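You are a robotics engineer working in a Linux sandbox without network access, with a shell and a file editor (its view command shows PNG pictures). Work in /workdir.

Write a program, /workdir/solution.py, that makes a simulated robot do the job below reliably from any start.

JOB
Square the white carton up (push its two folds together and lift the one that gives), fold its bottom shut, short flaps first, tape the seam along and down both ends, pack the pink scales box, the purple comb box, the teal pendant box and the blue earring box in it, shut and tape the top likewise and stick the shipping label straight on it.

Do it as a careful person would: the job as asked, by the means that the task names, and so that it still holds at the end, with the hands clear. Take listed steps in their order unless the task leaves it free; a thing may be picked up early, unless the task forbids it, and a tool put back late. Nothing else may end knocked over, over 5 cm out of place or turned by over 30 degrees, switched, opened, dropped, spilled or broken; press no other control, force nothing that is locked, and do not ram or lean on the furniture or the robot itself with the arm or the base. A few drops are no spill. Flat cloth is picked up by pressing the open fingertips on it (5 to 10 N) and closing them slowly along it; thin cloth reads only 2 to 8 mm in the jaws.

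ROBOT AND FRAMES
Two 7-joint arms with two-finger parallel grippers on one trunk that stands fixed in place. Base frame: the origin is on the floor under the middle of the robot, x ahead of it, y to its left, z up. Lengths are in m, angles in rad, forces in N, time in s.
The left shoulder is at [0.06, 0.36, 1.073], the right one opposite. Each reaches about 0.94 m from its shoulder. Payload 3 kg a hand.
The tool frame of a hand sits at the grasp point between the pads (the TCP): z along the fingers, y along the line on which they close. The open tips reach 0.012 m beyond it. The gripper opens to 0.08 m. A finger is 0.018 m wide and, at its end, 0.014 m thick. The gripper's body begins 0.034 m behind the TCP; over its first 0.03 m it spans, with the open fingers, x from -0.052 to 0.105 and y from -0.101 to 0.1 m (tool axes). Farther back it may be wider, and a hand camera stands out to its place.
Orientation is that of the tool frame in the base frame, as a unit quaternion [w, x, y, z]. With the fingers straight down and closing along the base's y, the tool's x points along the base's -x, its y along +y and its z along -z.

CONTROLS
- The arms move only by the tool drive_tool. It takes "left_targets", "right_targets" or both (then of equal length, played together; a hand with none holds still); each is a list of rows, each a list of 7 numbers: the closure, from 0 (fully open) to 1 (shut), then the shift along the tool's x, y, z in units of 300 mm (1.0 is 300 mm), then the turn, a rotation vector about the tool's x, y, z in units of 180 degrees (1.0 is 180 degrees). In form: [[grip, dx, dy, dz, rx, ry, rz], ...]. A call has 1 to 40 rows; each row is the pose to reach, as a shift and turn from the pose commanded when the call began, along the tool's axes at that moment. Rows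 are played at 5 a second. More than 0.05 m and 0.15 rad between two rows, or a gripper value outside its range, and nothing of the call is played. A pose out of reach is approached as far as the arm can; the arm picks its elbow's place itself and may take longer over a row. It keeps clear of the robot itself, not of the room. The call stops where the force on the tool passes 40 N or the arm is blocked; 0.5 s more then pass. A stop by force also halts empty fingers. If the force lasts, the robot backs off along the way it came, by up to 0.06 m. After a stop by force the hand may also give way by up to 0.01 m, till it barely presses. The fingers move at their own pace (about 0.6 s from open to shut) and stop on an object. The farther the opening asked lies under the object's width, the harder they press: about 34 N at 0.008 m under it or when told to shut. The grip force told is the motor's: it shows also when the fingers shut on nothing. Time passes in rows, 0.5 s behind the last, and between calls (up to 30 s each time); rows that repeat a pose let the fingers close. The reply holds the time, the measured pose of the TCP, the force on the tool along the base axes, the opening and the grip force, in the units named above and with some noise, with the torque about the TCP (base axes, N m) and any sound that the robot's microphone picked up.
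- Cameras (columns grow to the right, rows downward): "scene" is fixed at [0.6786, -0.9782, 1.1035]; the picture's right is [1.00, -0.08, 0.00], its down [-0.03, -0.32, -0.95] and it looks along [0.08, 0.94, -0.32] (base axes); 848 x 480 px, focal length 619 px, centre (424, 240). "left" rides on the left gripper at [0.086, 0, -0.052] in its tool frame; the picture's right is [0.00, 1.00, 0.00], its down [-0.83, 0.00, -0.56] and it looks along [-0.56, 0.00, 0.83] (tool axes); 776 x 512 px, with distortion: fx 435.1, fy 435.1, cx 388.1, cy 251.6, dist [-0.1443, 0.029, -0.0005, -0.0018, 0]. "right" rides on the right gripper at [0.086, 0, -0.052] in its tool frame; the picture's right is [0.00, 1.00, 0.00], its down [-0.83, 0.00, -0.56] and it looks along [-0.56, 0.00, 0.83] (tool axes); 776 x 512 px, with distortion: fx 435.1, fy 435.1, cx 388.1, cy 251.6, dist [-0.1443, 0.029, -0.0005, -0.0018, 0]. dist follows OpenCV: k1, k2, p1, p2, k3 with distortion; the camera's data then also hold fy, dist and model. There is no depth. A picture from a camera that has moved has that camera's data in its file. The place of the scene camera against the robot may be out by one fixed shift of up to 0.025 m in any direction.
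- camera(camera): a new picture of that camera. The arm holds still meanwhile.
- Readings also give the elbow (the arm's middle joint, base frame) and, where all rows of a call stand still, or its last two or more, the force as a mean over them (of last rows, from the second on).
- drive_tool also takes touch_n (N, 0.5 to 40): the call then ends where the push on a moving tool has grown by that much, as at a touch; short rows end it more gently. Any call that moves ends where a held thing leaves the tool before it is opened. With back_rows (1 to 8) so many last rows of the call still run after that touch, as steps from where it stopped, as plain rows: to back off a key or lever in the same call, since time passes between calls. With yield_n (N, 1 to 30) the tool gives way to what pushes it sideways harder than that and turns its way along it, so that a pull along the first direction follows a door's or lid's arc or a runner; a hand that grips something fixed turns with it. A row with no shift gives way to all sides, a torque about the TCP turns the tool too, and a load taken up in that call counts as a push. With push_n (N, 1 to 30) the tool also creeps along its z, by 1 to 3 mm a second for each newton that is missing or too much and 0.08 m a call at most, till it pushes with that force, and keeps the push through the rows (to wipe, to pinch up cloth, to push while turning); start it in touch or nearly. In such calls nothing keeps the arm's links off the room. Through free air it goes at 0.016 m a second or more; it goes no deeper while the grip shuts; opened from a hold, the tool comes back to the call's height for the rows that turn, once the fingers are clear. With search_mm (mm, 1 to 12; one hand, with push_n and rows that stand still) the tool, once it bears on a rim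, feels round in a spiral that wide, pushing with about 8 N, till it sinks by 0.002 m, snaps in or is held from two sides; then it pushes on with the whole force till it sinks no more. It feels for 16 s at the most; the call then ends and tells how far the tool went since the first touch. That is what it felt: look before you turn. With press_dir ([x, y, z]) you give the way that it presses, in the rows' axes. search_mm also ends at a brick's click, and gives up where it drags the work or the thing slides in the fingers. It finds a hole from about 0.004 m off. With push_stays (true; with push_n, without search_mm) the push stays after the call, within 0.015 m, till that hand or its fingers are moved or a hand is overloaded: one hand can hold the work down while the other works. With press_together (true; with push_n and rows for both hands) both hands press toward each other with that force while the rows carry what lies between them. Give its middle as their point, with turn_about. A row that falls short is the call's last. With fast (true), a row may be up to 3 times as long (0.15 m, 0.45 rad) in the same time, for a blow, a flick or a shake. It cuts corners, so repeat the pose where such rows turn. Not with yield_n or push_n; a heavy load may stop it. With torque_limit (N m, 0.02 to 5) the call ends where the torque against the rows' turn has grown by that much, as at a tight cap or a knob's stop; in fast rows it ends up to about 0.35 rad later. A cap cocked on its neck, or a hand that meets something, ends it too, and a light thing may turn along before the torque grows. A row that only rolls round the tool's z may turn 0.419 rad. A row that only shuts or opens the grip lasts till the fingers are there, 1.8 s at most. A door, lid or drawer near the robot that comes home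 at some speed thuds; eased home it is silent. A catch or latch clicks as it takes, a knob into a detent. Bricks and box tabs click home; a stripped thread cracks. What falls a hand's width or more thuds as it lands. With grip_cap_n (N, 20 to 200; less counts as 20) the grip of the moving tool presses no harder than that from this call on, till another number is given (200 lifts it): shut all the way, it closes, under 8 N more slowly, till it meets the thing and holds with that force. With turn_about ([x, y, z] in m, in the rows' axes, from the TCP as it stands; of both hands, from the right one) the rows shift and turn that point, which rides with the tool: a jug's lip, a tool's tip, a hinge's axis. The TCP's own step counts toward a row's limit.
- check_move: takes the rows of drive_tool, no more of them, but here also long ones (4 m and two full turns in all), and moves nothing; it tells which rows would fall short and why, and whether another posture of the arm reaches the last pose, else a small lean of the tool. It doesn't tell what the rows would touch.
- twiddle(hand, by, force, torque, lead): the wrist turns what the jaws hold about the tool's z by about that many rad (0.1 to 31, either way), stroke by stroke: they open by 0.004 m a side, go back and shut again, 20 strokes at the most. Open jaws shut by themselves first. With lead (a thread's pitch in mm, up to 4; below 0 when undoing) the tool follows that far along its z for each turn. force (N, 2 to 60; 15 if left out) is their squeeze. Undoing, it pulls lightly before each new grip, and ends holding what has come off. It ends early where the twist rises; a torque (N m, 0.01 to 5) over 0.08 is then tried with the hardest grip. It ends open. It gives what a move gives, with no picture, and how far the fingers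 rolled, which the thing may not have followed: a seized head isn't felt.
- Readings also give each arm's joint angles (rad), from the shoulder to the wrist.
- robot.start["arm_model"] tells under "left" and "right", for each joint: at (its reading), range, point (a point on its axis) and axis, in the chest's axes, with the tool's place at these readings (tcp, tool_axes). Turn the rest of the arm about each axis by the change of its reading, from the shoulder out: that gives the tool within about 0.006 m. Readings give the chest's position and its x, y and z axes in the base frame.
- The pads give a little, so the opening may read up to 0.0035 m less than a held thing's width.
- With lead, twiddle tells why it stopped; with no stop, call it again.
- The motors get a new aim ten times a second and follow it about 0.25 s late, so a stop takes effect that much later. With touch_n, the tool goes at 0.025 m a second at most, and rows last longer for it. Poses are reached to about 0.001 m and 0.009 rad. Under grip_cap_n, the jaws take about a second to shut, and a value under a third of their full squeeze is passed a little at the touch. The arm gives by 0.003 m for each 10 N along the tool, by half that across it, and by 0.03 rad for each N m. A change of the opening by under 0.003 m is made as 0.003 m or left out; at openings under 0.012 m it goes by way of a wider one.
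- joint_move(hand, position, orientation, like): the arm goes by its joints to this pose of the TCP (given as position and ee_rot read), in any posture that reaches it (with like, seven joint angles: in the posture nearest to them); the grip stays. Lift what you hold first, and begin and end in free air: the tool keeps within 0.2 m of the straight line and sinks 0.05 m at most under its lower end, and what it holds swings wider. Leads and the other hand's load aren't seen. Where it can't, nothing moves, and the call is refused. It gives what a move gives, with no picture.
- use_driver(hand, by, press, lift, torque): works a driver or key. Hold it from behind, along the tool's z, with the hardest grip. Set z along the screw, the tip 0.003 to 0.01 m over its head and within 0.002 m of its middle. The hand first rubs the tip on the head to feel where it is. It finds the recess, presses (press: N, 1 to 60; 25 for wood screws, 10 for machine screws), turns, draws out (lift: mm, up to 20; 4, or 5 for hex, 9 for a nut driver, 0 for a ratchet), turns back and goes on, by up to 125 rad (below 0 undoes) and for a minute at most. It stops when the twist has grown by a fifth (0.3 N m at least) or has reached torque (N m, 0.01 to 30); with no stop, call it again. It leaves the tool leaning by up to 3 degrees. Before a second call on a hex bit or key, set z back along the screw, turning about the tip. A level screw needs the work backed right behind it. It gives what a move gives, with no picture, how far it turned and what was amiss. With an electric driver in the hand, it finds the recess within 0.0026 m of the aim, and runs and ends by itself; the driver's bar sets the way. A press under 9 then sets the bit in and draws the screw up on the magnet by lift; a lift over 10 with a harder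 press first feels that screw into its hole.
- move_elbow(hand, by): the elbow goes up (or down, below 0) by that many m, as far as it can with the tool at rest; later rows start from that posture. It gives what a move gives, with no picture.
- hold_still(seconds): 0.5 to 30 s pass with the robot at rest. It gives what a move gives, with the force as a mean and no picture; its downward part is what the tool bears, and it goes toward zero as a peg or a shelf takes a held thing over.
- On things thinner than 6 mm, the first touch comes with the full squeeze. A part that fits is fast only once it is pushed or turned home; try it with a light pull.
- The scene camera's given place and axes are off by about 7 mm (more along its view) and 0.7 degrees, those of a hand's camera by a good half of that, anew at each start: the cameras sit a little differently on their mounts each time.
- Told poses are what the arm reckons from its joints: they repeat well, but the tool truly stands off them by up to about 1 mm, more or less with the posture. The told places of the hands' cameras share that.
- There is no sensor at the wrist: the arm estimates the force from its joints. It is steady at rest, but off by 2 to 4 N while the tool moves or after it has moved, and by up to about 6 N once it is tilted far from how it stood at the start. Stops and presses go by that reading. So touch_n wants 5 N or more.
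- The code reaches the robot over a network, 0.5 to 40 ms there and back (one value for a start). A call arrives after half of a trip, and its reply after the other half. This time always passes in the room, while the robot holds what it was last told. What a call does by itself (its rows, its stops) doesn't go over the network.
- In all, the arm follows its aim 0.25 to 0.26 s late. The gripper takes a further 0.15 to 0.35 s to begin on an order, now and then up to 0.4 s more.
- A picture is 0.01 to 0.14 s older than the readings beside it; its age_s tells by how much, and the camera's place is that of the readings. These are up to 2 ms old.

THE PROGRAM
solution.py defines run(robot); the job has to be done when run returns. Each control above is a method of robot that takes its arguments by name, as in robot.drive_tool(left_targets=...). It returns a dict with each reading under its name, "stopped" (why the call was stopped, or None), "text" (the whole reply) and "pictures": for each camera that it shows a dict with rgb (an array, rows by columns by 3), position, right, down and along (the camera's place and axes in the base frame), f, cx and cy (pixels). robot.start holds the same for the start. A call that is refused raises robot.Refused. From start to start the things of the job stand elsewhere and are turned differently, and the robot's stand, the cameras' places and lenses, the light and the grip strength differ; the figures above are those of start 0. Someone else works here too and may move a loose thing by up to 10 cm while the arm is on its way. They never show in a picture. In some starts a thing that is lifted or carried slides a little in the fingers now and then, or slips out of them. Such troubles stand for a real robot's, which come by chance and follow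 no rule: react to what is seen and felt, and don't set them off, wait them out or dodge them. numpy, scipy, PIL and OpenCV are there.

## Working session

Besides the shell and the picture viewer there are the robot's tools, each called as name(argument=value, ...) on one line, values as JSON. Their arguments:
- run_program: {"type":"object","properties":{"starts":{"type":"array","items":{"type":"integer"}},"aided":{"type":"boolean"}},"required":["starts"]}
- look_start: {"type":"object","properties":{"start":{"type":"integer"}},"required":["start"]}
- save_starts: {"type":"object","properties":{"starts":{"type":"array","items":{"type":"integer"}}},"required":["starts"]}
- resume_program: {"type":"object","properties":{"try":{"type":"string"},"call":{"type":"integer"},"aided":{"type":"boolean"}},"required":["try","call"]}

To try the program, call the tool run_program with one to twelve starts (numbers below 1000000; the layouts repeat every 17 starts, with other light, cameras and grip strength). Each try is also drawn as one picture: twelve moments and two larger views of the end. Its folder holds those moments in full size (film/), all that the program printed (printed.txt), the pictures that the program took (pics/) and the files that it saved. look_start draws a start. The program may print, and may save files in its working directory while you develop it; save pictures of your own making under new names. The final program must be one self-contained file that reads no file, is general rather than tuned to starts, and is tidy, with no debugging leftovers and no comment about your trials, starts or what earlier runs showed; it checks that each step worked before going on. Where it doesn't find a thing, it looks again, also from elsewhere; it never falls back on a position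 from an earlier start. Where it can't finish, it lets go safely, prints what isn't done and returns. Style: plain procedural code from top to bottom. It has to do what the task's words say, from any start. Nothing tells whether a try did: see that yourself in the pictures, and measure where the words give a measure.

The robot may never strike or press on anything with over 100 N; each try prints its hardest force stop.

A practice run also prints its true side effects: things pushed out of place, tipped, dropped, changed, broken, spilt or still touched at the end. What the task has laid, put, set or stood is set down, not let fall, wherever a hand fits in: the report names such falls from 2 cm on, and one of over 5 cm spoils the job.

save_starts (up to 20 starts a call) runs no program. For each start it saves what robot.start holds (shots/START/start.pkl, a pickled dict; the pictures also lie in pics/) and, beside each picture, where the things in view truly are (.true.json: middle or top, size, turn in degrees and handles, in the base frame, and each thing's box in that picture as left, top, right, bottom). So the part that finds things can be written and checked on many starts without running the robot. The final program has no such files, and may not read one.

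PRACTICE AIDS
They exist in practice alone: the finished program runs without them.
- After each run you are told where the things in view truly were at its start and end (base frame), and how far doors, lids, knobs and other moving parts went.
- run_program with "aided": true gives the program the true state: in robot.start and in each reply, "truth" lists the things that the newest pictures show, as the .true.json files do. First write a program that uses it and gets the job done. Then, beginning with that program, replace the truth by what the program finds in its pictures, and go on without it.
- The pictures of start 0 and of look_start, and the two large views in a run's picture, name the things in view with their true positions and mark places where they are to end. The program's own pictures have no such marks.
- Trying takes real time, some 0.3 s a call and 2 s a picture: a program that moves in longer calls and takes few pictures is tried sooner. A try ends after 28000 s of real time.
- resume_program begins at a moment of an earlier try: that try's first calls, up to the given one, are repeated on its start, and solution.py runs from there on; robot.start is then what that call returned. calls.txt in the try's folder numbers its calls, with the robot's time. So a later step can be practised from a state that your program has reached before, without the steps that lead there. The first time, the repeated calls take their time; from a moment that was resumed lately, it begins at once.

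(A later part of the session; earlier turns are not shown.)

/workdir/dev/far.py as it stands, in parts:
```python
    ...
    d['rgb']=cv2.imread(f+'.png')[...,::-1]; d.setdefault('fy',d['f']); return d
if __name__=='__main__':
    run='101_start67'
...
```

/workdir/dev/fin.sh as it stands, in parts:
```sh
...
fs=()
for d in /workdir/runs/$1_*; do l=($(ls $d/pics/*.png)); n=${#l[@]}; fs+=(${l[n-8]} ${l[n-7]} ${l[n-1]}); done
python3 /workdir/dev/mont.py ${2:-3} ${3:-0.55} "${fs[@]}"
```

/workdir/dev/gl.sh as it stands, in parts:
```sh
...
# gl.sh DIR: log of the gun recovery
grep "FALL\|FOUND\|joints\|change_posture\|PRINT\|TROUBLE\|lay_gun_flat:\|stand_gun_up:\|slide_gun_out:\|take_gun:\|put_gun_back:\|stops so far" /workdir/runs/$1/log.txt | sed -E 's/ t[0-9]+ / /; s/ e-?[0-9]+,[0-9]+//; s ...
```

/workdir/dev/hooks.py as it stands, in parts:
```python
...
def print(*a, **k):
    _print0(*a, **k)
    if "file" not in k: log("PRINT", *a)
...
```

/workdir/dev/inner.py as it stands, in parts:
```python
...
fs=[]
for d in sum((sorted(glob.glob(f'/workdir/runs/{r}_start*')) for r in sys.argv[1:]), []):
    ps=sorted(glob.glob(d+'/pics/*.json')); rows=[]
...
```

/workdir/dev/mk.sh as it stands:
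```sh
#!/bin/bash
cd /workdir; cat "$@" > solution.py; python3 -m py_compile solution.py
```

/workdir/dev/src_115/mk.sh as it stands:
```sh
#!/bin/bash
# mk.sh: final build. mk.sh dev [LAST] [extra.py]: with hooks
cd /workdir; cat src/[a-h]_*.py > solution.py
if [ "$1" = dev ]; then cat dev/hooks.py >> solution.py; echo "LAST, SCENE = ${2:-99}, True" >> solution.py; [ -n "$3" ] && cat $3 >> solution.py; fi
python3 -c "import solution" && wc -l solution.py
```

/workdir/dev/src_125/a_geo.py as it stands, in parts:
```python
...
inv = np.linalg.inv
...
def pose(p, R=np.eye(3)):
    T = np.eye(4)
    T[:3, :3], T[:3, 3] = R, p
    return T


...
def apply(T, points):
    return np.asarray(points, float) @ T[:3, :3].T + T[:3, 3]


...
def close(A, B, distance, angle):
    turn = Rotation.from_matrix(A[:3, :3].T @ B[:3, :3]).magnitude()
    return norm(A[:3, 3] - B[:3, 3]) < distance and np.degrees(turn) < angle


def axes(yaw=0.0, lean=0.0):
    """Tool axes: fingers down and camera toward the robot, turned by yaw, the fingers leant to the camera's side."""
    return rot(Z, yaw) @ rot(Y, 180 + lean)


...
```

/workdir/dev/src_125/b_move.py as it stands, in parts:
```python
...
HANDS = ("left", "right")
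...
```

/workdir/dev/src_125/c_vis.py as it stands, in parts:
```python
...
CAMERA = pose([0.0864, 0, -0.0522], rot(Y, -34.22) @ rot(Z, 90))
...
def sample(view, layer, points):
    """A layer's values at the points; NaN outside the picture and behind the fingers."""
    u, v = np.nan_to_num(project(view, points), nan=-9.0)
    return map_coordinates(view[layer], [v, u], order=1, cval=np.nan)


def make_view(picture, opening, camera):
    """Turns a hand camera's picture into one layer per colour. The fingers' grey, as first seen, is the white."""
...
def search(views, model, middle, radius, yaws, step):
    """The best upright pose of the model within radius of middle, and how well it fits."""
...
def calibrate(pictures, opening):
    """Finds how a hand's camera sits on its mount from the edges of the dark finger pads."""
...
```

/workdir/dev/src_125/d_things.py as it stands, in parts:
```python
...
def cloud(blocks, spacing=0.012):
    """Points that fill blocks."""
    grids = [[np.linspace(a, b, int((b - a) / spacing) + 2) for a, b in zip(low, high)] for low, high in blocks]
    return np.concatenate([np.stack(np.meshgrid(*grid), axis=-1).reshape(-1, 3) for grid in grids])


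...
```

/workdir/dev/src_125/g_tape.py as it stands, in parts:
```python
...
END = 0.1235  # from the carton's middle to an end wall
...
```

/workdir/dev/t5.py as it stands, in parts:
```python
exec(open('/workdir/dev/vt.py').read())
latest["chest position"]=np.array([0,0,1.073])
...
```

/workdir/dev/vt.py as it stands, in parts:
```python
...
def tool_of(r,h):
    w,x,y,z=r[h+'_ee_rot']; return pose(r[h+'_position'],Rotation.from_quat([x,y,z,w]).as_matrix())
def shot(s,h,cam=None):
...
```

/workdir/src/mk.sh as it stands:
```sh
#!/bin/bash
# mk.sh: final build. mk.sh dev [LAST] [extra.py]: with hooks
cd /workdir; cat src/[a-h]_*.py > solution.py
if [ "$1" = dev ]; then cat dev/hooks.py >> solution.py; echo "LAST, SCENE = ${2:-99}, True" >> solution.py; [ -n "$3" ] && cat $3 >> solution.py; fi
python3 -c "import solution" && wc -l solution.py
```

```bash
cd /workdir && cat > dev/cover.py <<'EOF'
exec(open('/workdir/dev/vt.py').read())
def load(p):
    j=json.load(open(p[:-4]+'.json')); j['rgb']=cv2.imread(p)[...,::-1].copy(); return j
def toolof(j):
    return pose(j['position'], np.column_stack([j[k] for k in ('right','down','along')])) @ inv(CAMERA)
def pairs(d):
    ps=[p for p in sorted(glob.glob(d+'/pics/*.png')) if 'scene' not in p]; js=[json.load(open(p[:-4]+'.json')) for p in ps]
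    cams={}
    for h in HANDS:
        mine=[p for p in ps if h in p.split('/')[-1]][:3]; cams[h]=calibrate([load(p) for p in mine],0.08)
    for i in range(len(ps)-1):
        if 'left' in ps[i].split('/')[-1] and 'right' in ps[i+1].split('/')[-1]:
            A=toolof(js[i])@inv(pose([-0.12,0,0.11],axes(0))); B=toolof(js[i+1])@inv(pose([0.12,0,0.11],axes(150)))
            if close(A,B,0.012,3):
                yield ps[i], A, [make_view(load(ps[i]),0.08,cams['left']), make_view(load(ps[i+1]),0.05,cams['right'])]
if __name__=='__main__':
  out=[]
  for d in sum((sorted(glob.glob(f'/workdir/runs/{r}_start*')) for r in sys.argv[1:]), []):
    for p,S,views in pairs(d):
        def strip(pts,vs):
            v=np.array([sample(w,'brown',apply(S,pts)) for w in vs]); v=np.fmax.reduce(v)
            return ''.join('?' if np.isnan(a).all() else '#' if np.mean(a>0.3)>0.7 else '+' if np.mean(a>0.3)>0.3 else '.' for a in v)
        ys=np.linspace(-0.012,0.012,7)
        near=strip([[[-END,y,z] for y in ys] for z in np.arange(-0.072,0,0.004)],views[:1])
        top=strip([[[x,y,0] for y in ys] for x in np.arange(-0.124,0.125,0.004)],views)
        far=strip([[[END,y,z] for y in ys] for z in np.arange(-0.004,-0.073,-0.004)],views[1:])
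        print(d.split('/')[-1].replace('start',''), p.split('/')[-1][:3], 'B' if S[2,3]>0.9 else 'T', near,top,far)
        out.append((d,p,S,[{k:(v[k].astype(np.float16) if k=='brown' else v[k]) for k in ('f','fy','cx','cy','dist','eye','brown')} for v in views]))
  pickle.dump(out,open('/workdir/dev/seams.pkl','wb'))
EOF
time python3 dev/cover.py 089 094 101 110 115 125 126 2>&1 | grep -v Warn
```

```text
089_53 229 B ..###############+ +############################################################## ##############....
089_53 471 T #################+ +############################################################## ##################
089_54 226 B ...############### .############################################################## #################.
089_54 473 T ################## ############################################################### #.################
089_55 215 B ...############### +#############################################################+ ################..
089_55 464 T ################## #+############################################################# ##################
094_56 223 B ...############### +#############################################################+ ###############...
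094_56 474 T ################## #+############################################################# +#################
094_57 206 B ..################ +#############################################################+ +###############..
094_57 484 T ################## +#############################################################+ +#################
094_58 171 B .................. ............................................................... ..................
094_58 289 B ....############## ############################################################### +###############..
094_58 532 T ################## ############################################################### ##################
094_60 226 B ..+############### +############################################################+# ##############+...
094_60 470 T #################+ +############################################################## ##################
094_61 227 B ....############## +############################################################## ################..
094_61 534 T ########.......... ..............................................................+ .............#####
094_61 576 T ########.......... ............................................................... .............#####
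101_62 237 B ...############### +############################################################## ##############....
101_62 481 T ################## #+############################################################# .#################
101_63 228 B ....+############# #+############################################################# +################+
101_63 489 T #######........... .............................................................## .+################
101_63 586 T ################## #+############################################################# +#################
101_64 207 B ..###############+ +############################################################## ##############....
101_64 486 T ################## +############################################################## ##################
101_65 218 B ...############### +############################################################## ###############+..
101_65 472 T ################## #+############################################################# +#################
101_66 255 B ....############## ############################################################### +.###############.
101_66 511 T ################## ############################################################### +#################
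101_67 193 B .................. ...........................................................#### ..................
110_75 211 B ..###############+ +############################################################+# ###############...
110_75 489 T #################+ +############################################################## ##################
110_76 217 B ...############### ++############################################################# ###############...
110_76 478 T ################## +############################################################## ##################
110_77 169 B .................. ............................................................... ..................
110_78 232 B .###############.+ ##############################################################+ ###############...
110_78 505 T #################. +############################################################## +.################
110_79 219 B ....############## ++############################################################+ ++################
110_79 477 T ################## #+############################################################# ++################
110_80 233 B ....############## +############################################################## ###############...
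110_80 529 T ################## #+############################################################# +#################
115_81 240 B ...############### ++############################################################# +###############..
115_81 516 T ################## #+############################################################# +#################
115_82 229 B ..###############+ +############################################################## ###############...
115_82 513 T ################## ############################################################### ++################
115_83 168 B .................. ............................................................... ..................
115_83 290 B ..+############### +############################################################++ ##############+...
115_84 237 B ....############## ############################################################### #+###############.
115_84 478 T ################## ############################################################### #+################
115_85 262 B ...+############## #+############################################################+ +################.
115_85 530 T ################## #+############################################################# ++################
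115_86 224 B ...############### +############################################################## ##############....
115_86 494 T ################## +############################################################## ##################
125_87 214 B ..+############### +############################################################## ###############...
125_87 487 T ################## #+############################################################+ ##################
125_88 224 B ..+############### +####################################################......+... .##############...
125_88 474 T ################## +#############################################################+ +#################
125_89 246 B ...############### +############################################################## ##############....
125_89 502 T ################## +############################################################## ##################
125_90 205 B ..+##############+ +############################################################## #############.....
125_90 437 T ################## +############################################################## ##################
126_91 240 B ................++ +#############################################################+ +###############+.
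126_91 348 B ....+############# #+############################################################# ++################
126_91 614 T ################## +############################################################## ++################
126_92 208 B ...############### +#############################################################+ ++###############.
126_92 466 T ################## #+############################################################# +#################
126_93 212 B ...############### +#############################################################+ +###############..
126_93 468 T ################## ##############################################################+ ++################
126_94 208 B ...############### ++############################################################+ +###############..
126_94 463 T ################## #+############################################################# +#################
126_95 167 B .................. ............................................................... ..................
126_95 232 B .................. ............................................................... ..................
126_95 338 B ...############### +############################################################## +################.
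126_95 572 T #####............. ............................................................... ............######
126_95 669 T #################+ +#############################################################+ +#################
126_96 220 B ....############## #+############################################################+ +################.
126_96 477 T ################## ##############################################################+ +#################
real	0m33.871s
user	0m29.013s
sys	0m3.150s
```

```bash
cd /workdir && src/mk.sh dev 4 && sed -i 's/LAST, SCENE = 4, True/LAST, SCENE = 4, False/' solution.py && tail -1 solution.py; sed -n 85,150p runs/125_start88/calls.txt | awk '{printf "%s:%s:%s ", $1,$2,substr($4,1,3)}'
```

```text
1626 solution.py
LAST, SCENE = 4, False
85:187.8:cam 86:189.8:dri 87:196.4:dri 88:199.9:dri 89:201.6:dri 90:202.3:dri 91:208.5:dri 92:208.5:cam 93:211.1:dri 94:211.2:cam 95:213.4:dri 96:213.4:cam 97:217.4:dri 98:219.2:dri 99:219.2:cam 100:220.7:dri 101:229.3:dri 102:231.4:dri 103:231.4:cam 104:236.0:dri 105:236.0:cam 106:238.2:dri 107:239.1:dri 108:240.4:dri 109:241.5:dri 110:242.7:dri 111:243.8:dri 112:244.9:dri 113:246.0:dri 114:247.6:dri 115:248.7:dri 116:250.2:dri 117:251.7:dri 118:253.2:dri 119:260.8:dri 120:261.9:dri 121:263.0:dri 122:264.1:dri 123:265.3:dri 124:266.4:dri 125:267.5:dri 126:271.4:dri 127:272.9:dri 128:274.4:dri 129:275.5:dri 130:278.2:dri 131:279.4:dri 132:284.0:dri 133:286.8:dri 134:293.7:dri 135:298.8:dri 136:303.7:dri 137:308.5:dri 138:309.6:dri 139:310.7:dri 140:311.9:dri 141:313.0:dri 142:314.5:dri 143:316.0:dri 144:317.6:dri 145:319.1:dri 146:320.2:dri 147:321.3:dri 148:323.5:dri 149:325.0:dri 150:325.7:dri 
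```

run_program(starts=[88], aided=true)

```text
start 88: the program ran to its end; ended at 418 s after 194 calls; force stops 0; side effects: none; picture: runs/127_start88/film.png
truly, at the start (base frame, m): white carton middle [0.704, -0.068, 0.742], turned -77.0 degrees; pink scales box middle [0.656, 0.134, 0.756], turned 73.0 degrees; white carton inside top [0.66, -0.078, 0.828], turned -77.0 degrees; purple comb box middle [0.778, 0.173, 0.752], turned -69.0 degrees; teal pendant box middle [0.65, 0.256, 0.754], turned -80.0 degrees; blue earring box middle [0.845, 0.347, 0.755], turned -12.0 degrees; shipping label middle [0.893, 0.134, 0.815], turned -108.0 degrees; white carton back bottom flap middle [0.65, -0.254, 0.752], turned to 0.0 degrees (shut 90.0, open 0.0); white carton front bottom flap middle [0.612, -0.089, 0.742], turned to 0.0 degrees (shut 90.0, open 0.0); white carton left bottom flap middle [0.608, -0.053, 0.749], turned to 0.0 degrees (shut 90.0, open 0.0); white carton right bottom flap middle [0.662, -0.287, 0.745], turned to -0.0 degrees (shut 90.0, open 0.0); white carton back wall middle [0.742, -0.233, 0.752], turned to 178.0 degrees (shut 90.0, open 0.0); white carton left wall middle [0.696, -0.033, 0.749], turned to 2.0 degrees (shut 90.0, open 0.0); white carton right wall middle [0.75, -0.268, 0.745], turned to 2.0 degrees (shut 90.0, open 0.0); white carton back top flap middle [0.833, -0.212, 0.752], turned to 0.0 degrees (shut 90.0, open 0.0); white carton front top flap middle [0.795, -0.046, 0.742], turned to 0.0 degrees (shut 90.0, open 0.0)
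truly, at the end (base frame, m): white carton middle [0.647, -0.049, 0.876], turned -180.0 degrees; pink scales box middle [0.656, 0.134, 0.756], turned 73.0 degrees; white carton inside top [0.648, -0.136, 0.921], turned -180.0 degrees; purple comb box middle [0.778, 0.173, 0.752], turned -69.0 degrees; teal pendant box middle [0.65, 0.256, 0.754], turned -80.0 degrees; blue earring box middle [0.845, 0.347, 0.755], turned -12.0 degrees; shipping label middle [0.893, 0.134, 0.815], turned -108.0 degrees; white carton back wall middle [0.652, -0.223, 0.876], turned to 88.7 degrees (shut 90.0, open 0.0); white carton back bottom flap middle [0.652, -0.18, 0.927], turned to 90.0 degrees (shut 90.0, open 0.0); white carton front bottom flap middle [0.647, -0.092, 0.927], turned to 90.3 degrees (shut 90.0, open 0.0); white carton right bottom flap middle [0.571, -0.135, 0.922], turned to 91.9 degrees (shut 90.0, open 0.0); white carton back top flap middle [0.652, -0.223, 0.783], turned to 0.4 degrees (shut 90.0, open 0.0); white carton right wall middle [0.528, -0.137, 0.876], turned to 91.3 degrees (shut 90.0, open 0.0); teal tape gun middle [0.855, -0.454, 0.769], turned 9.0 degrees; white carton left wall middle [0.771, -0.136, 0.876], turned to 91.3 degrees (shut 90.0, open 0.0)
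truly, parts that move: white carton back bottom flap turns from 90 (shut) to 0 (open) degrees: 0 at the start, 0 to 90.1 on the way, 90 at the end; white carton front bottom flap turns from 90 (shut) to 0 (open) degrees: 0 at the start, 0 to 90.4 on the way, 90.3 at the end; white carton left bottom flap turns from 90 (shut) to 0 (open) degrees: 0 at the start, 0 to 157.7 on the way, 91.5 at the end; white carton right bottom flap turns from 90 (shut) to 0 (open) degrees: -0 at the start, -0 to 157.6 on the way, 91.9 at the end; white carton back wall turns from 90 (shut) to 0 (open) degrees: 178 at the start, 45 to 178 on the way, 88.7 at the end; white carton left wall turns from 90 (shut) to 0 (open) degrees: 2 at the start, 2 to 135 on the way, 91.3 at the end; white carton right wall turns from 90 (shut) to 0 (open) degrees: 2 at the start, 2 to 135 on the way, 91.3 at the end; white carton back top flap turns from 90 (shut) to 0 (open) degrees: 0 at the start, -0.1 to 1.2 on the way, 0.4 at the end
```

```bash
cd /workdir && src/mk.sh; grep -E "STEP|lay_tape|roll|handle|gun\[" runs/127_start88/log.txt | sed -E 's/ e-?[0-9]+,[0-9]+//g' | cut -c1-170 | sed -n 1,75p; python3 dev/cover.py 127 2>&1 | grep -v Warn
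```

```text
1526 solution.py
#### STEP 0 find the things at call 0 t0 real 0
#### STEP 1 square the carton up at call 6 t5 real 14
     = gun[.853 -.455 .769] y8.0 t0
#### STEP 2 fold the bottom shut at call 61 t136 real 167
#### STEP 3 tape the bottom at call 78 t180 real 209
     = gun[.853 -.454 .769] y10.0 t0
   pic v016_right_see_handle
   handle [ -2.   0. -15.] 0.106 plate 5 [-41.  17.   5.]
     = gun[.853 -.454 .794] y10.0 t0
     = gun[.761 -.478 .915] y-87.0 t67
     = C[.644 -.051 .876] y-180.0 t90 Bb=89 fb=89 lb=92 rb=92; gun[.761 -.471 .917] y-41.0 t90
     = gun[.761 -.471 .917] y-42.0 t90
   pic v017_right_see_handle
   handle [ -2.   0. -15.] 0.107 plate 3 [-40.  17.   5.]
     = C[.644 -.05 .876] y-180.0 t90 Bb=89 fb=89 lb=92 lw=92 rb=92; gun[.832 -.139 .937] y2.0 t90
   pic v018_right_see_handle
   handle [ -2.   0. -13.] 0.141 plate 9 [-41.  17.   5.]
117 t256 lay_tape/roll:1194 r[844, -142, 1060] F[1, 1, -7] T-0.15 w22.0
     = C[.644 -.05 .876] y-180.0 t90 Bb=89 fb=89 lb=92 rb=92; gun[.857 -.144 1.017] y-161.0 t88
118 t257 lay_tape/settle:181 r[845, -141, 1059] F[1, 1, -6] T-0.03 w22.0
     = gun[.858 -.143 1.017] y-159.0 t88
119 t258 roll_on_end/roll:1194 r[839, -141, 1059] F[2, 1, -6] T0.00 w22.0
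     = gun[.852 -.143 1.017] y-160.0 t88
120 t260 roll_on_end/roll:1194 r[837, -141, 1059] F[2, 1, -6] T0.10 w22.0
     = C[.644 -.05 .876] y-180.0 t90 Bb=89 fb=89 lb=92 lw=92 rb=92; gun[.85 -.143 1.017] y-160.0 t88
121 t261 roll_on_end/roll:1194 r[836, -141, 1060] F[2, 1, -7] T0.01 w22.0
     = gun[.848 -.143 1.017] y-160.0 t88
122 t262 roll_on_end/roll:1194 r[833, -141, 1060] F[4, 1, -6] T-0.34 w22.0
     = C[.644 -.05 .877] y-180.0 t90 Bb=89 fb=89 lb=92 lw=92 rb=92; gun[.847 -.143 1.017] y-158.0 t88
123 t263 roll_on_end/roll:1194 r[834, -141, 1060] F[6, 0, -6] T-0.76 w22.0 heard: rip
     = C[.643 -.05 .877] y-180.0 t90 Bb=89 fb=89 lb=92 lw=91 rb=92; gun[.847 -.142 1.017] y-162.0 t88
124 t264 roll_on_end/roll:1194 r[835, -141, 1060] F[6, 0, -6] T-0.83 w22.2
     = C[.643 -.051 .877] y-180.0 t90 Bb=89 fb=89 lb=92 lw=91 rb=92; gun[.847 -.143 1.017] y-161.0 t88
125 t265 roll_on_end/roll:1194 r[835, -141, 1060] F[8, 0, -6] T-0.99 w22.5
126 t267 roll_on_end/roll:1194 r[835, -142, 1072] F[7, 0, -7] T-0.99 w22.7 heard: rip
     = C[.643 -.051 .877] y-180.0 t90 Bb=89 fb=89 lb=92 rb=92; gun[.847 -.143 1.029] y-161.0 t88
127 t268 roll_on_end/roll:1194 r[835, -141, 1084] F[7, 0, -8] T-1.19 w23.0
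     = gun[.847 -.143 1.04] y-162.0 t88
128 t270 roll_on_end/roll:1194 r[834, -142, 1095] F[6, 1, -8] T-0.99 w23.3 heard: rip
     = C[.642 -.051 .878] y-180.0 t90 Bb=89 fb=89 lb=92 rb=92; gun[.847 -.143 1.052] y-165.0 t88
129 t271 roll_on_end/roll:1194 r[835, -141, 1108] F[6, 1, -6] T-1.00 w23.4
     = gun[.847 -.143 1.065] y-163.0 t88
130 t279 lay_tape/roll:1194 r[739, -141, 1149] F[2, 0, -8] T0.09 w22.0
     = C[.643 -.05 .877] y-180.0 t90 Bb=89 fb=89 lb=92 rb=92; gun[.767 -.143 1.112] y-7.0 t88
131 t280 press_top/roll:1194 r[739, -141, 1145] F[1, -1, -6] T0.00 w22.0
     = gun[.767 -.143 1.108] y-7.0 t88
132 t281 press_top/roll:1194 r[739, -141, 1143] F[2, -1, -6] T0.11 w22.0
     = gun[.767 -.142 1.106] y-7.0 t88
133 t282 press_top/roll:1194 r[740, -141, 1141] F[0, -1, -6] T0.03 w22.0
     = gun[.767 -.143 1.104] y-7.0 t88
134 t283 press_top/roll:1194 r[740, -141, 1139] F[0, -1, -6] T0.04 w22.0
     = gun[.767 -.143 1.102] y-7.0 t88
135 t284 press_top/roll:1194 r[740, -141, 1137] F[0, -1, -6] T-0.04 w22.0
     = gun[.767 -.143 1.1] y-7.0 t88
136 t286 press_top/roll:1194 r[739, -141, 1135] F[0, -1, -6] T-0.06 w22.0
     = gun[.767 -.142 1.098] y-7.0 t88
137 t287 press_top/roll:1194 r[740, -141, 1133] F[0, -1, -5] T-0.07 w22.0
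     = gun[.767 -.142 1.096] y-7.0 t88
138 t288 press_top/roll:1194 r[739, -141, 1131] F[0, -1, -5] T0.07 w22.0
     = gun[.767 -.142 1.094] y-7.0 t88
139 t289 press_top/roll:1194 r[739, -142, 1130] F[1, 0, -5] T-0.08 w22.0
     = C[.643 -.05 .877] y-180.0 t90 Bb=89 fb=90 lb=92 rb=92; gun[.767 -.143 1.092] y-7.0 t88
140 t290 press_top/roll:1194 r[739, -142, 1128] F[1, -1, -4] T-0.13 w22.0
     = C[.644 -.05 .877] y-180.0 t90 Bb=90 fb=90 lb=92 rb=92; gun[.767 -.143 1.091] y-7.0 t88
141 t291 press_top/roll:1194 r[739, -141, 1127] F[1, -1, 0] T-0.22 w22.0 heard: rip
     = C[.644 -.05 .876] y-180.0 t90 Bb=90 fb=90 lb=92 rb=92; gun[.767 -.143 1.09] y-7.0 t88
142 t295 lay_tape/roll:1194 r[686, -141, 1125] F[3, -1, 1] T-0.23 w22.0 heard: rip, rip
     = gun[.717 -.143 1.091] y-5.0 t88
143 t298 tape_seam/lay_tape:1244 l[578, 20, 993] F[3, -1, 2] T0.25 w64.0
144 t298 lay_tape/grip:173 l[578, 20, 993] F[1, 0, 2] T0.07 w80.0
     = gun[.716 -.143 1.091] y-5.0 t88
145 t303 tape_seam/lay_tape:1246 l[645, -79, 954] F[2, 2, 0] T0.27 w80.0
146 t306 tape_seam/lay_tape:1247 l[644, -79, 943] F[0, 1, 14] T0.42 w80.0
147 t313 press_top/roll:1194 r[568, -142, 1110] F[2, 0, -5] T-0.08 w21.8 heard: rip, rip, rip
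     = gun[.607 -.143 1.085] y-3.0 t88
127_88 222 B .################+ +############################################################## ##############....
```

```bash
cd /workdir && python3 - <<'EOF'
import glob,re
for f in sorted(glob.glob('runs/*/log.txt')):
    n=int(f.split('/')[1][:3])
    if n<92: continue
    L=[l for l in open(f) if re.match(r'\d+ t\d+ ',l)]
    i=0
    while i<len(L):
        if 'press_top' in L[i] and 'lay_tape/roll' in L[i-1] and 'roll_on_end' in L[i-2]:
            def fz(l):
                m=re.search(r'r\[.*?\] F\[(-?\d+), (-?\d+), (-?\d+)\]',l); return int(m.group(3)) if m else None
            free=fz(L[i-1]); j=i; s=[]
            while j<len(L) and 'press_top' in L[j]: s.append('%d%s'%(fz(L[j])-free,'r' if 'rip' in L[j] else '')); j+=1
            rest=[]
            while j<len(L) and 'roll_on_end' not in L[j] and 'PRINT' not in L[j] and len(rest)<12 and ('lay_tape' in L[j] or 'press_top' in L[j]):
                if fz(L[j]) is not None: rest.append(('p' if 'press_top' in L[j] else '')+'%d%s'%(fz(L[j])-free,'r'*L[j].count('rip')))
                j+=1
            print(f.split('/')[1].replace('start',''),free,' '.join(s),'|',' '.join(rest)); i=j
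        i+=1
EOF
```

```text
092_37 -3 1 1 1 2 2 2 3 4 | 1 p4rrr p8 p8rrr 5rrr 1
092_45 -5 1 1 0 0 0 0 1 0 0 2 6 | 2r p2rrr p6 p5rrr p8 8rrr 0
092_47 -5 -1 1 6r | 4rr 3r 4 5r p5rrr p8 p3rrr p5 3rrr 3
092_47 -6 0 3 8r | 8r 4r 6 7rr p6rrr p4rrr p6 5rrr 4
092_47 -7 2 1 4 6 | 7r 4r 6 6r p7rrrr p5rrr 4rrr 5
093_3 -4 0 2 2 3 3 4 5 10r | 8rr p5rrr p9 p7rrr 7rrr 2
093_3 -3 2 2 1 1 0 4 9r | 8rr p3rrr p7r p4rrr p8 7rrr 3
093_47 -6 2 7r | 5rr 4r 4 4r p5rrr p4rrr p7 4rrr 4
093_47 -6 0 1 5r | 4rr 3r 4 4r p5rrr p4rrr p6 3rrr 4
093_47 -6 2 4 | 6 4r 4 4r p6 p3 p7 3 2
093_47 -7 2 4 8 | 9 5r 6 6r p7 p5 3 6
093_50 -2 -1 0 -1 -1 -1 -1 0 2 2 5r | 4rr p2rrr p6 p5rrr 6rrr -1
093_50 -4 0 0 1 2 3 1 1 3 7 | 4rr p3rrr p9r p6rrr 5rr 1
100_37 -3 1 1 1 1 2 2 2 3 7r | 3rr p3rrr p7 p5rrr p8 6rrr 2
100_37 -2 1 1 1 1 1 2 4 9r | 9rr p4rrrr p7 p5rrr 4rr 2
100_59 -4 1 2 1 0 0 0 1 1 5r | 6rr p4rrr p9 p7rrr 7rrr 0
100_59 -3 0 -1 0 -1 -1 -1 -1 0 5 | 3rr p1rrr p6r p3rrr p7 6rr 0
100_61 -6 1 1 1 0 1 0 0 1 1 7 | 4rr p4rrr p8 p7rrr 6rrr 0
100_61 -7 2 1 1 3 3 1 1 1 3 5 7 | 9rr p7rrr p6rrr 5rrr 3
102_63 -5 0 0 0 -1 0 -1 -1 3 6 | 6rr p3rrrr p7 p8rr 6rrr 0
102_63 -4 -2 -1 -2 0 -1 0 -1 1 3 7r | 9rr p4rrr p9 p5rrr 3rrr -1
102_68 -5 1 1 1 1 1 2 3 3 4 8r | 8rr p3rrr p5 p4rrr p8 7rrr 0
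102_68 -5 2 2 2 2 2 2 2 2 3 5 10r | 9rr p2rrr p7 p7rrr 3rrr 1
102_69 -3 -2 -1 -1 -1 -1 -1 -1 -1 0 1 4r 9 | 6rr p4rrr p7 p5rrr 4rrr -2
102_69 -4 0 0 -1 -1 0 0 -1 2 7 | 1rr p1rrr p4r p5rrr 5rr -1
102_70 0 0 1 2 2 1 0 1 2 6r | 7rr p3rrr p8 p5rrr 4rrr 1
102_70 -1 2 3 2 2 1 1 2 4 8r | 4rr p3rrrr p8 p6rrr 6rr 2
102_71 -9 1 2 1 3 2 2 3 3 7 | 3 p5rrr p10 p7rrr 9rrr 1
102_71 -8 0 0 1 1 0 2 1 2 1 5r | 6rr p2rrrr p6 p6rrr 6rrr 0
102_72 -5 -1 -1 -2 -2 -1 -1 1 1 6r | 6rr p4rrr p7 p5rrr 3rrr 1
102_72 -6 0 2 -1 1 1 0 0 2 4r 8 | 9rr p5rrrr p4rrr 4rr 0
103_15 -3 3 3 2 2 3 2 2 1 1 6 | 3rr p3rrr p8 p5rrr 6rrr 2
103_15 -3 0 1 1 1 0 0 0 1 4 8r | 7rr p1rrr p6r p5rrr 4rrr -1
103_43 -8 0 0 0 0 1 0 0 -1 3 6 | 2rr p1rrr p6 p5rrr 4rrr 0
103_43 -8 0 0 0 0 0 0 0 -1 1 6 | 4rr p3rrr p7r p5rrr 6rr 0
103_47 -6 -1 3 7r | 7rr 3r 5 5r p6rrr p3rrr p5 4rrr 4
103_47 -7 3 4 9 | 7 5r 6 6r p7 p6 4 5
103_47 -7 1 3 3 7 | 7 4r 5 7r p6 p5 p8 4 4
103_73 -4 1 -1 1 1 2 0 0 0 3 7 | 4rr p2rrr p7r p7rr 4rrr 0
103_73 -3 0 0 0 0 1 1 0 0 3 7 | 2r p3rrr p7r p5rrr 4rrr 1
103_74 -7 0 -1 0 0 0 1 1 1 3 8 | 6rr p1rrr p6 p6rrr 6rrr 1
103_74 -4 0 1 0 0 0 0 0 0 0 2 6 | 4rr p1rrr p6r p2rrr p6 3rr -1
103_8 -4 0 0 0 0 -1 1 4r 8 | 7rr p3rrr p7 p6rrr 4rrr 0
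113_77 -2 -1 -1 1 1 0 -1 2 1 1 -1 5 | 7rr p-1rrr p4 p9 p8rrr 7rrr 0
114_77 -1 2 -1 -1 0 -2 0 1 0 -1 -1 1 6 | 7rr p3rrr p7 p4rrr p7 7rrr 0
127_88 -8 2 2 2 2 2 2 3 3 3 4 8r | 9rr p3rrr p8 p6rrr 6rrr 2
```

```bash
cd /workdir && grep -n "def cloud" -A8 src/d_things.py; python3 - <<'EOF' 2>&1 | grep -v Warn
exec(open('/workdir/dev/vt.py').read())
rows=[]
for d,p,S,views in pickle.load(open('dev/seams.pkl','rb')):
    print(d)
EOF
python3 dev/cover.py 089 094 101 110 115 125 126 127 >/dev/null 2>&1; python3 - <<'EOF' 2>&1 | grep -v Warn
exec(open('/workdir/dev/vt.py').read())
out=[]
for d,p,S,views in pickle.load(open('dev/seams.pkl','rb')):
    for v in views: v['brown']=v['brown'].astype(np.float32)
    seam = apply(S, cloud([([-0.114, -0.006, 0], [0.114, 0.006, 0])],0.003))
    laps = [apply(S, cloud([([end * END, -0.006, -0.04], [end * END, 0.006, -0.012])],0.003)) for end in (-1, 1)]
    tape = [np.fmax(*(sample(view, "brown", seam) for view in views)), *map(sample, views, ["brown"] * 2, laps)]
    m=[np.mean(t>0.3) for t in tape]
    if min(m)<1: print(d.split('/')[-1],p[-12:-9],np.round(m,3), [np.round(np.nanpercentile(t,5),2) for t in tape])
    else: out.append([np.nanmin(t) for t in tape])
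print(len(out), np.min(out,0), np.percentile(out,10,axis=0))
EOF
```

```text
140:def cloud(blocks, spacing=0.012):
141-    """Points that fill blocks."""
142-    grids = [[np.linspace(a, b, int((b - a) / spacing) + 2) for a, b in zip(low, high)] for low, high in blocks]
143-    return np.concatenate([np.stack(np.meshgrid(*grid), axis=-1).reshape(-1, 3) for grid in grids])
144-
145-
146-BODY = np.concatenate([cloud([([-0.025, -0.102, -0.11], [0.025, 0.102, -0.036]),
147-                              ([-0.052, -0.02, -0.098], [-0.025, 0.02, -0.058]),
148-                              ([0.025, -0.015, -0.072], [0.108, 0.015, -0.034])]),
/workdir/runs/127_start88
094_start58 171 [0.071 0.    0.   ] [np.float32(0.0), np.float32(0.0), np.float32(0.0)]
094_start61 534 [0.002 0.    0.   ] [np.float32(0.0), np.float32(0.0), np.float32(0.0)]
094_start61 576 [0. 0. 0.] [np.float32(0.0), np.float32(0.0), np.float32(0.0)]
101_start63 489 [0. 0. 1.] [np.float32(0.0), np.float32(0.0), np.float32(1.0)]
101_start67 193 [0.047 0.    0.   ] [np.float32(0.0), np.float32(0.0), np.float32(0.0)]
110_start77 169 [0. 0. 0.] [np.float32(0.0), np.float32(0.0), np.float32(0.0)]
110_start79 477 [1.   1.   0.97] [np.float32(1.0), np.float32(1.0), np.float32(0.75)]
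115_start83 168 [0. 0. 0.] [np.float32(0.0), np.float32(0.0), np.float32(0.0)]
125_start88 224 [0.876 1.    1.   ] [np.float32(0.0), np.float32(1.0), np.float32(1.0)]
126_start91 240 [1. 0. 1.] [np.float32(1.0), np.float32(0.0), np.float32(1.0)]
126_start95 167 [0.002 0.    0.   ] [np.float32(0.0), np.float32(0.0), np.float32(0.0)]
126_start95 232 [0.002 0.    0.   ] [np.float32(0.0), np.float32(0.0), np.float32(0.0)]
126_start95 572 [0. 0. 0.] [np.float32(0.0), np.float32(0.0), np.float32(0.0)]
65 [0.7305 1.     0.6159] [0.8509 1.     1.    ]
```

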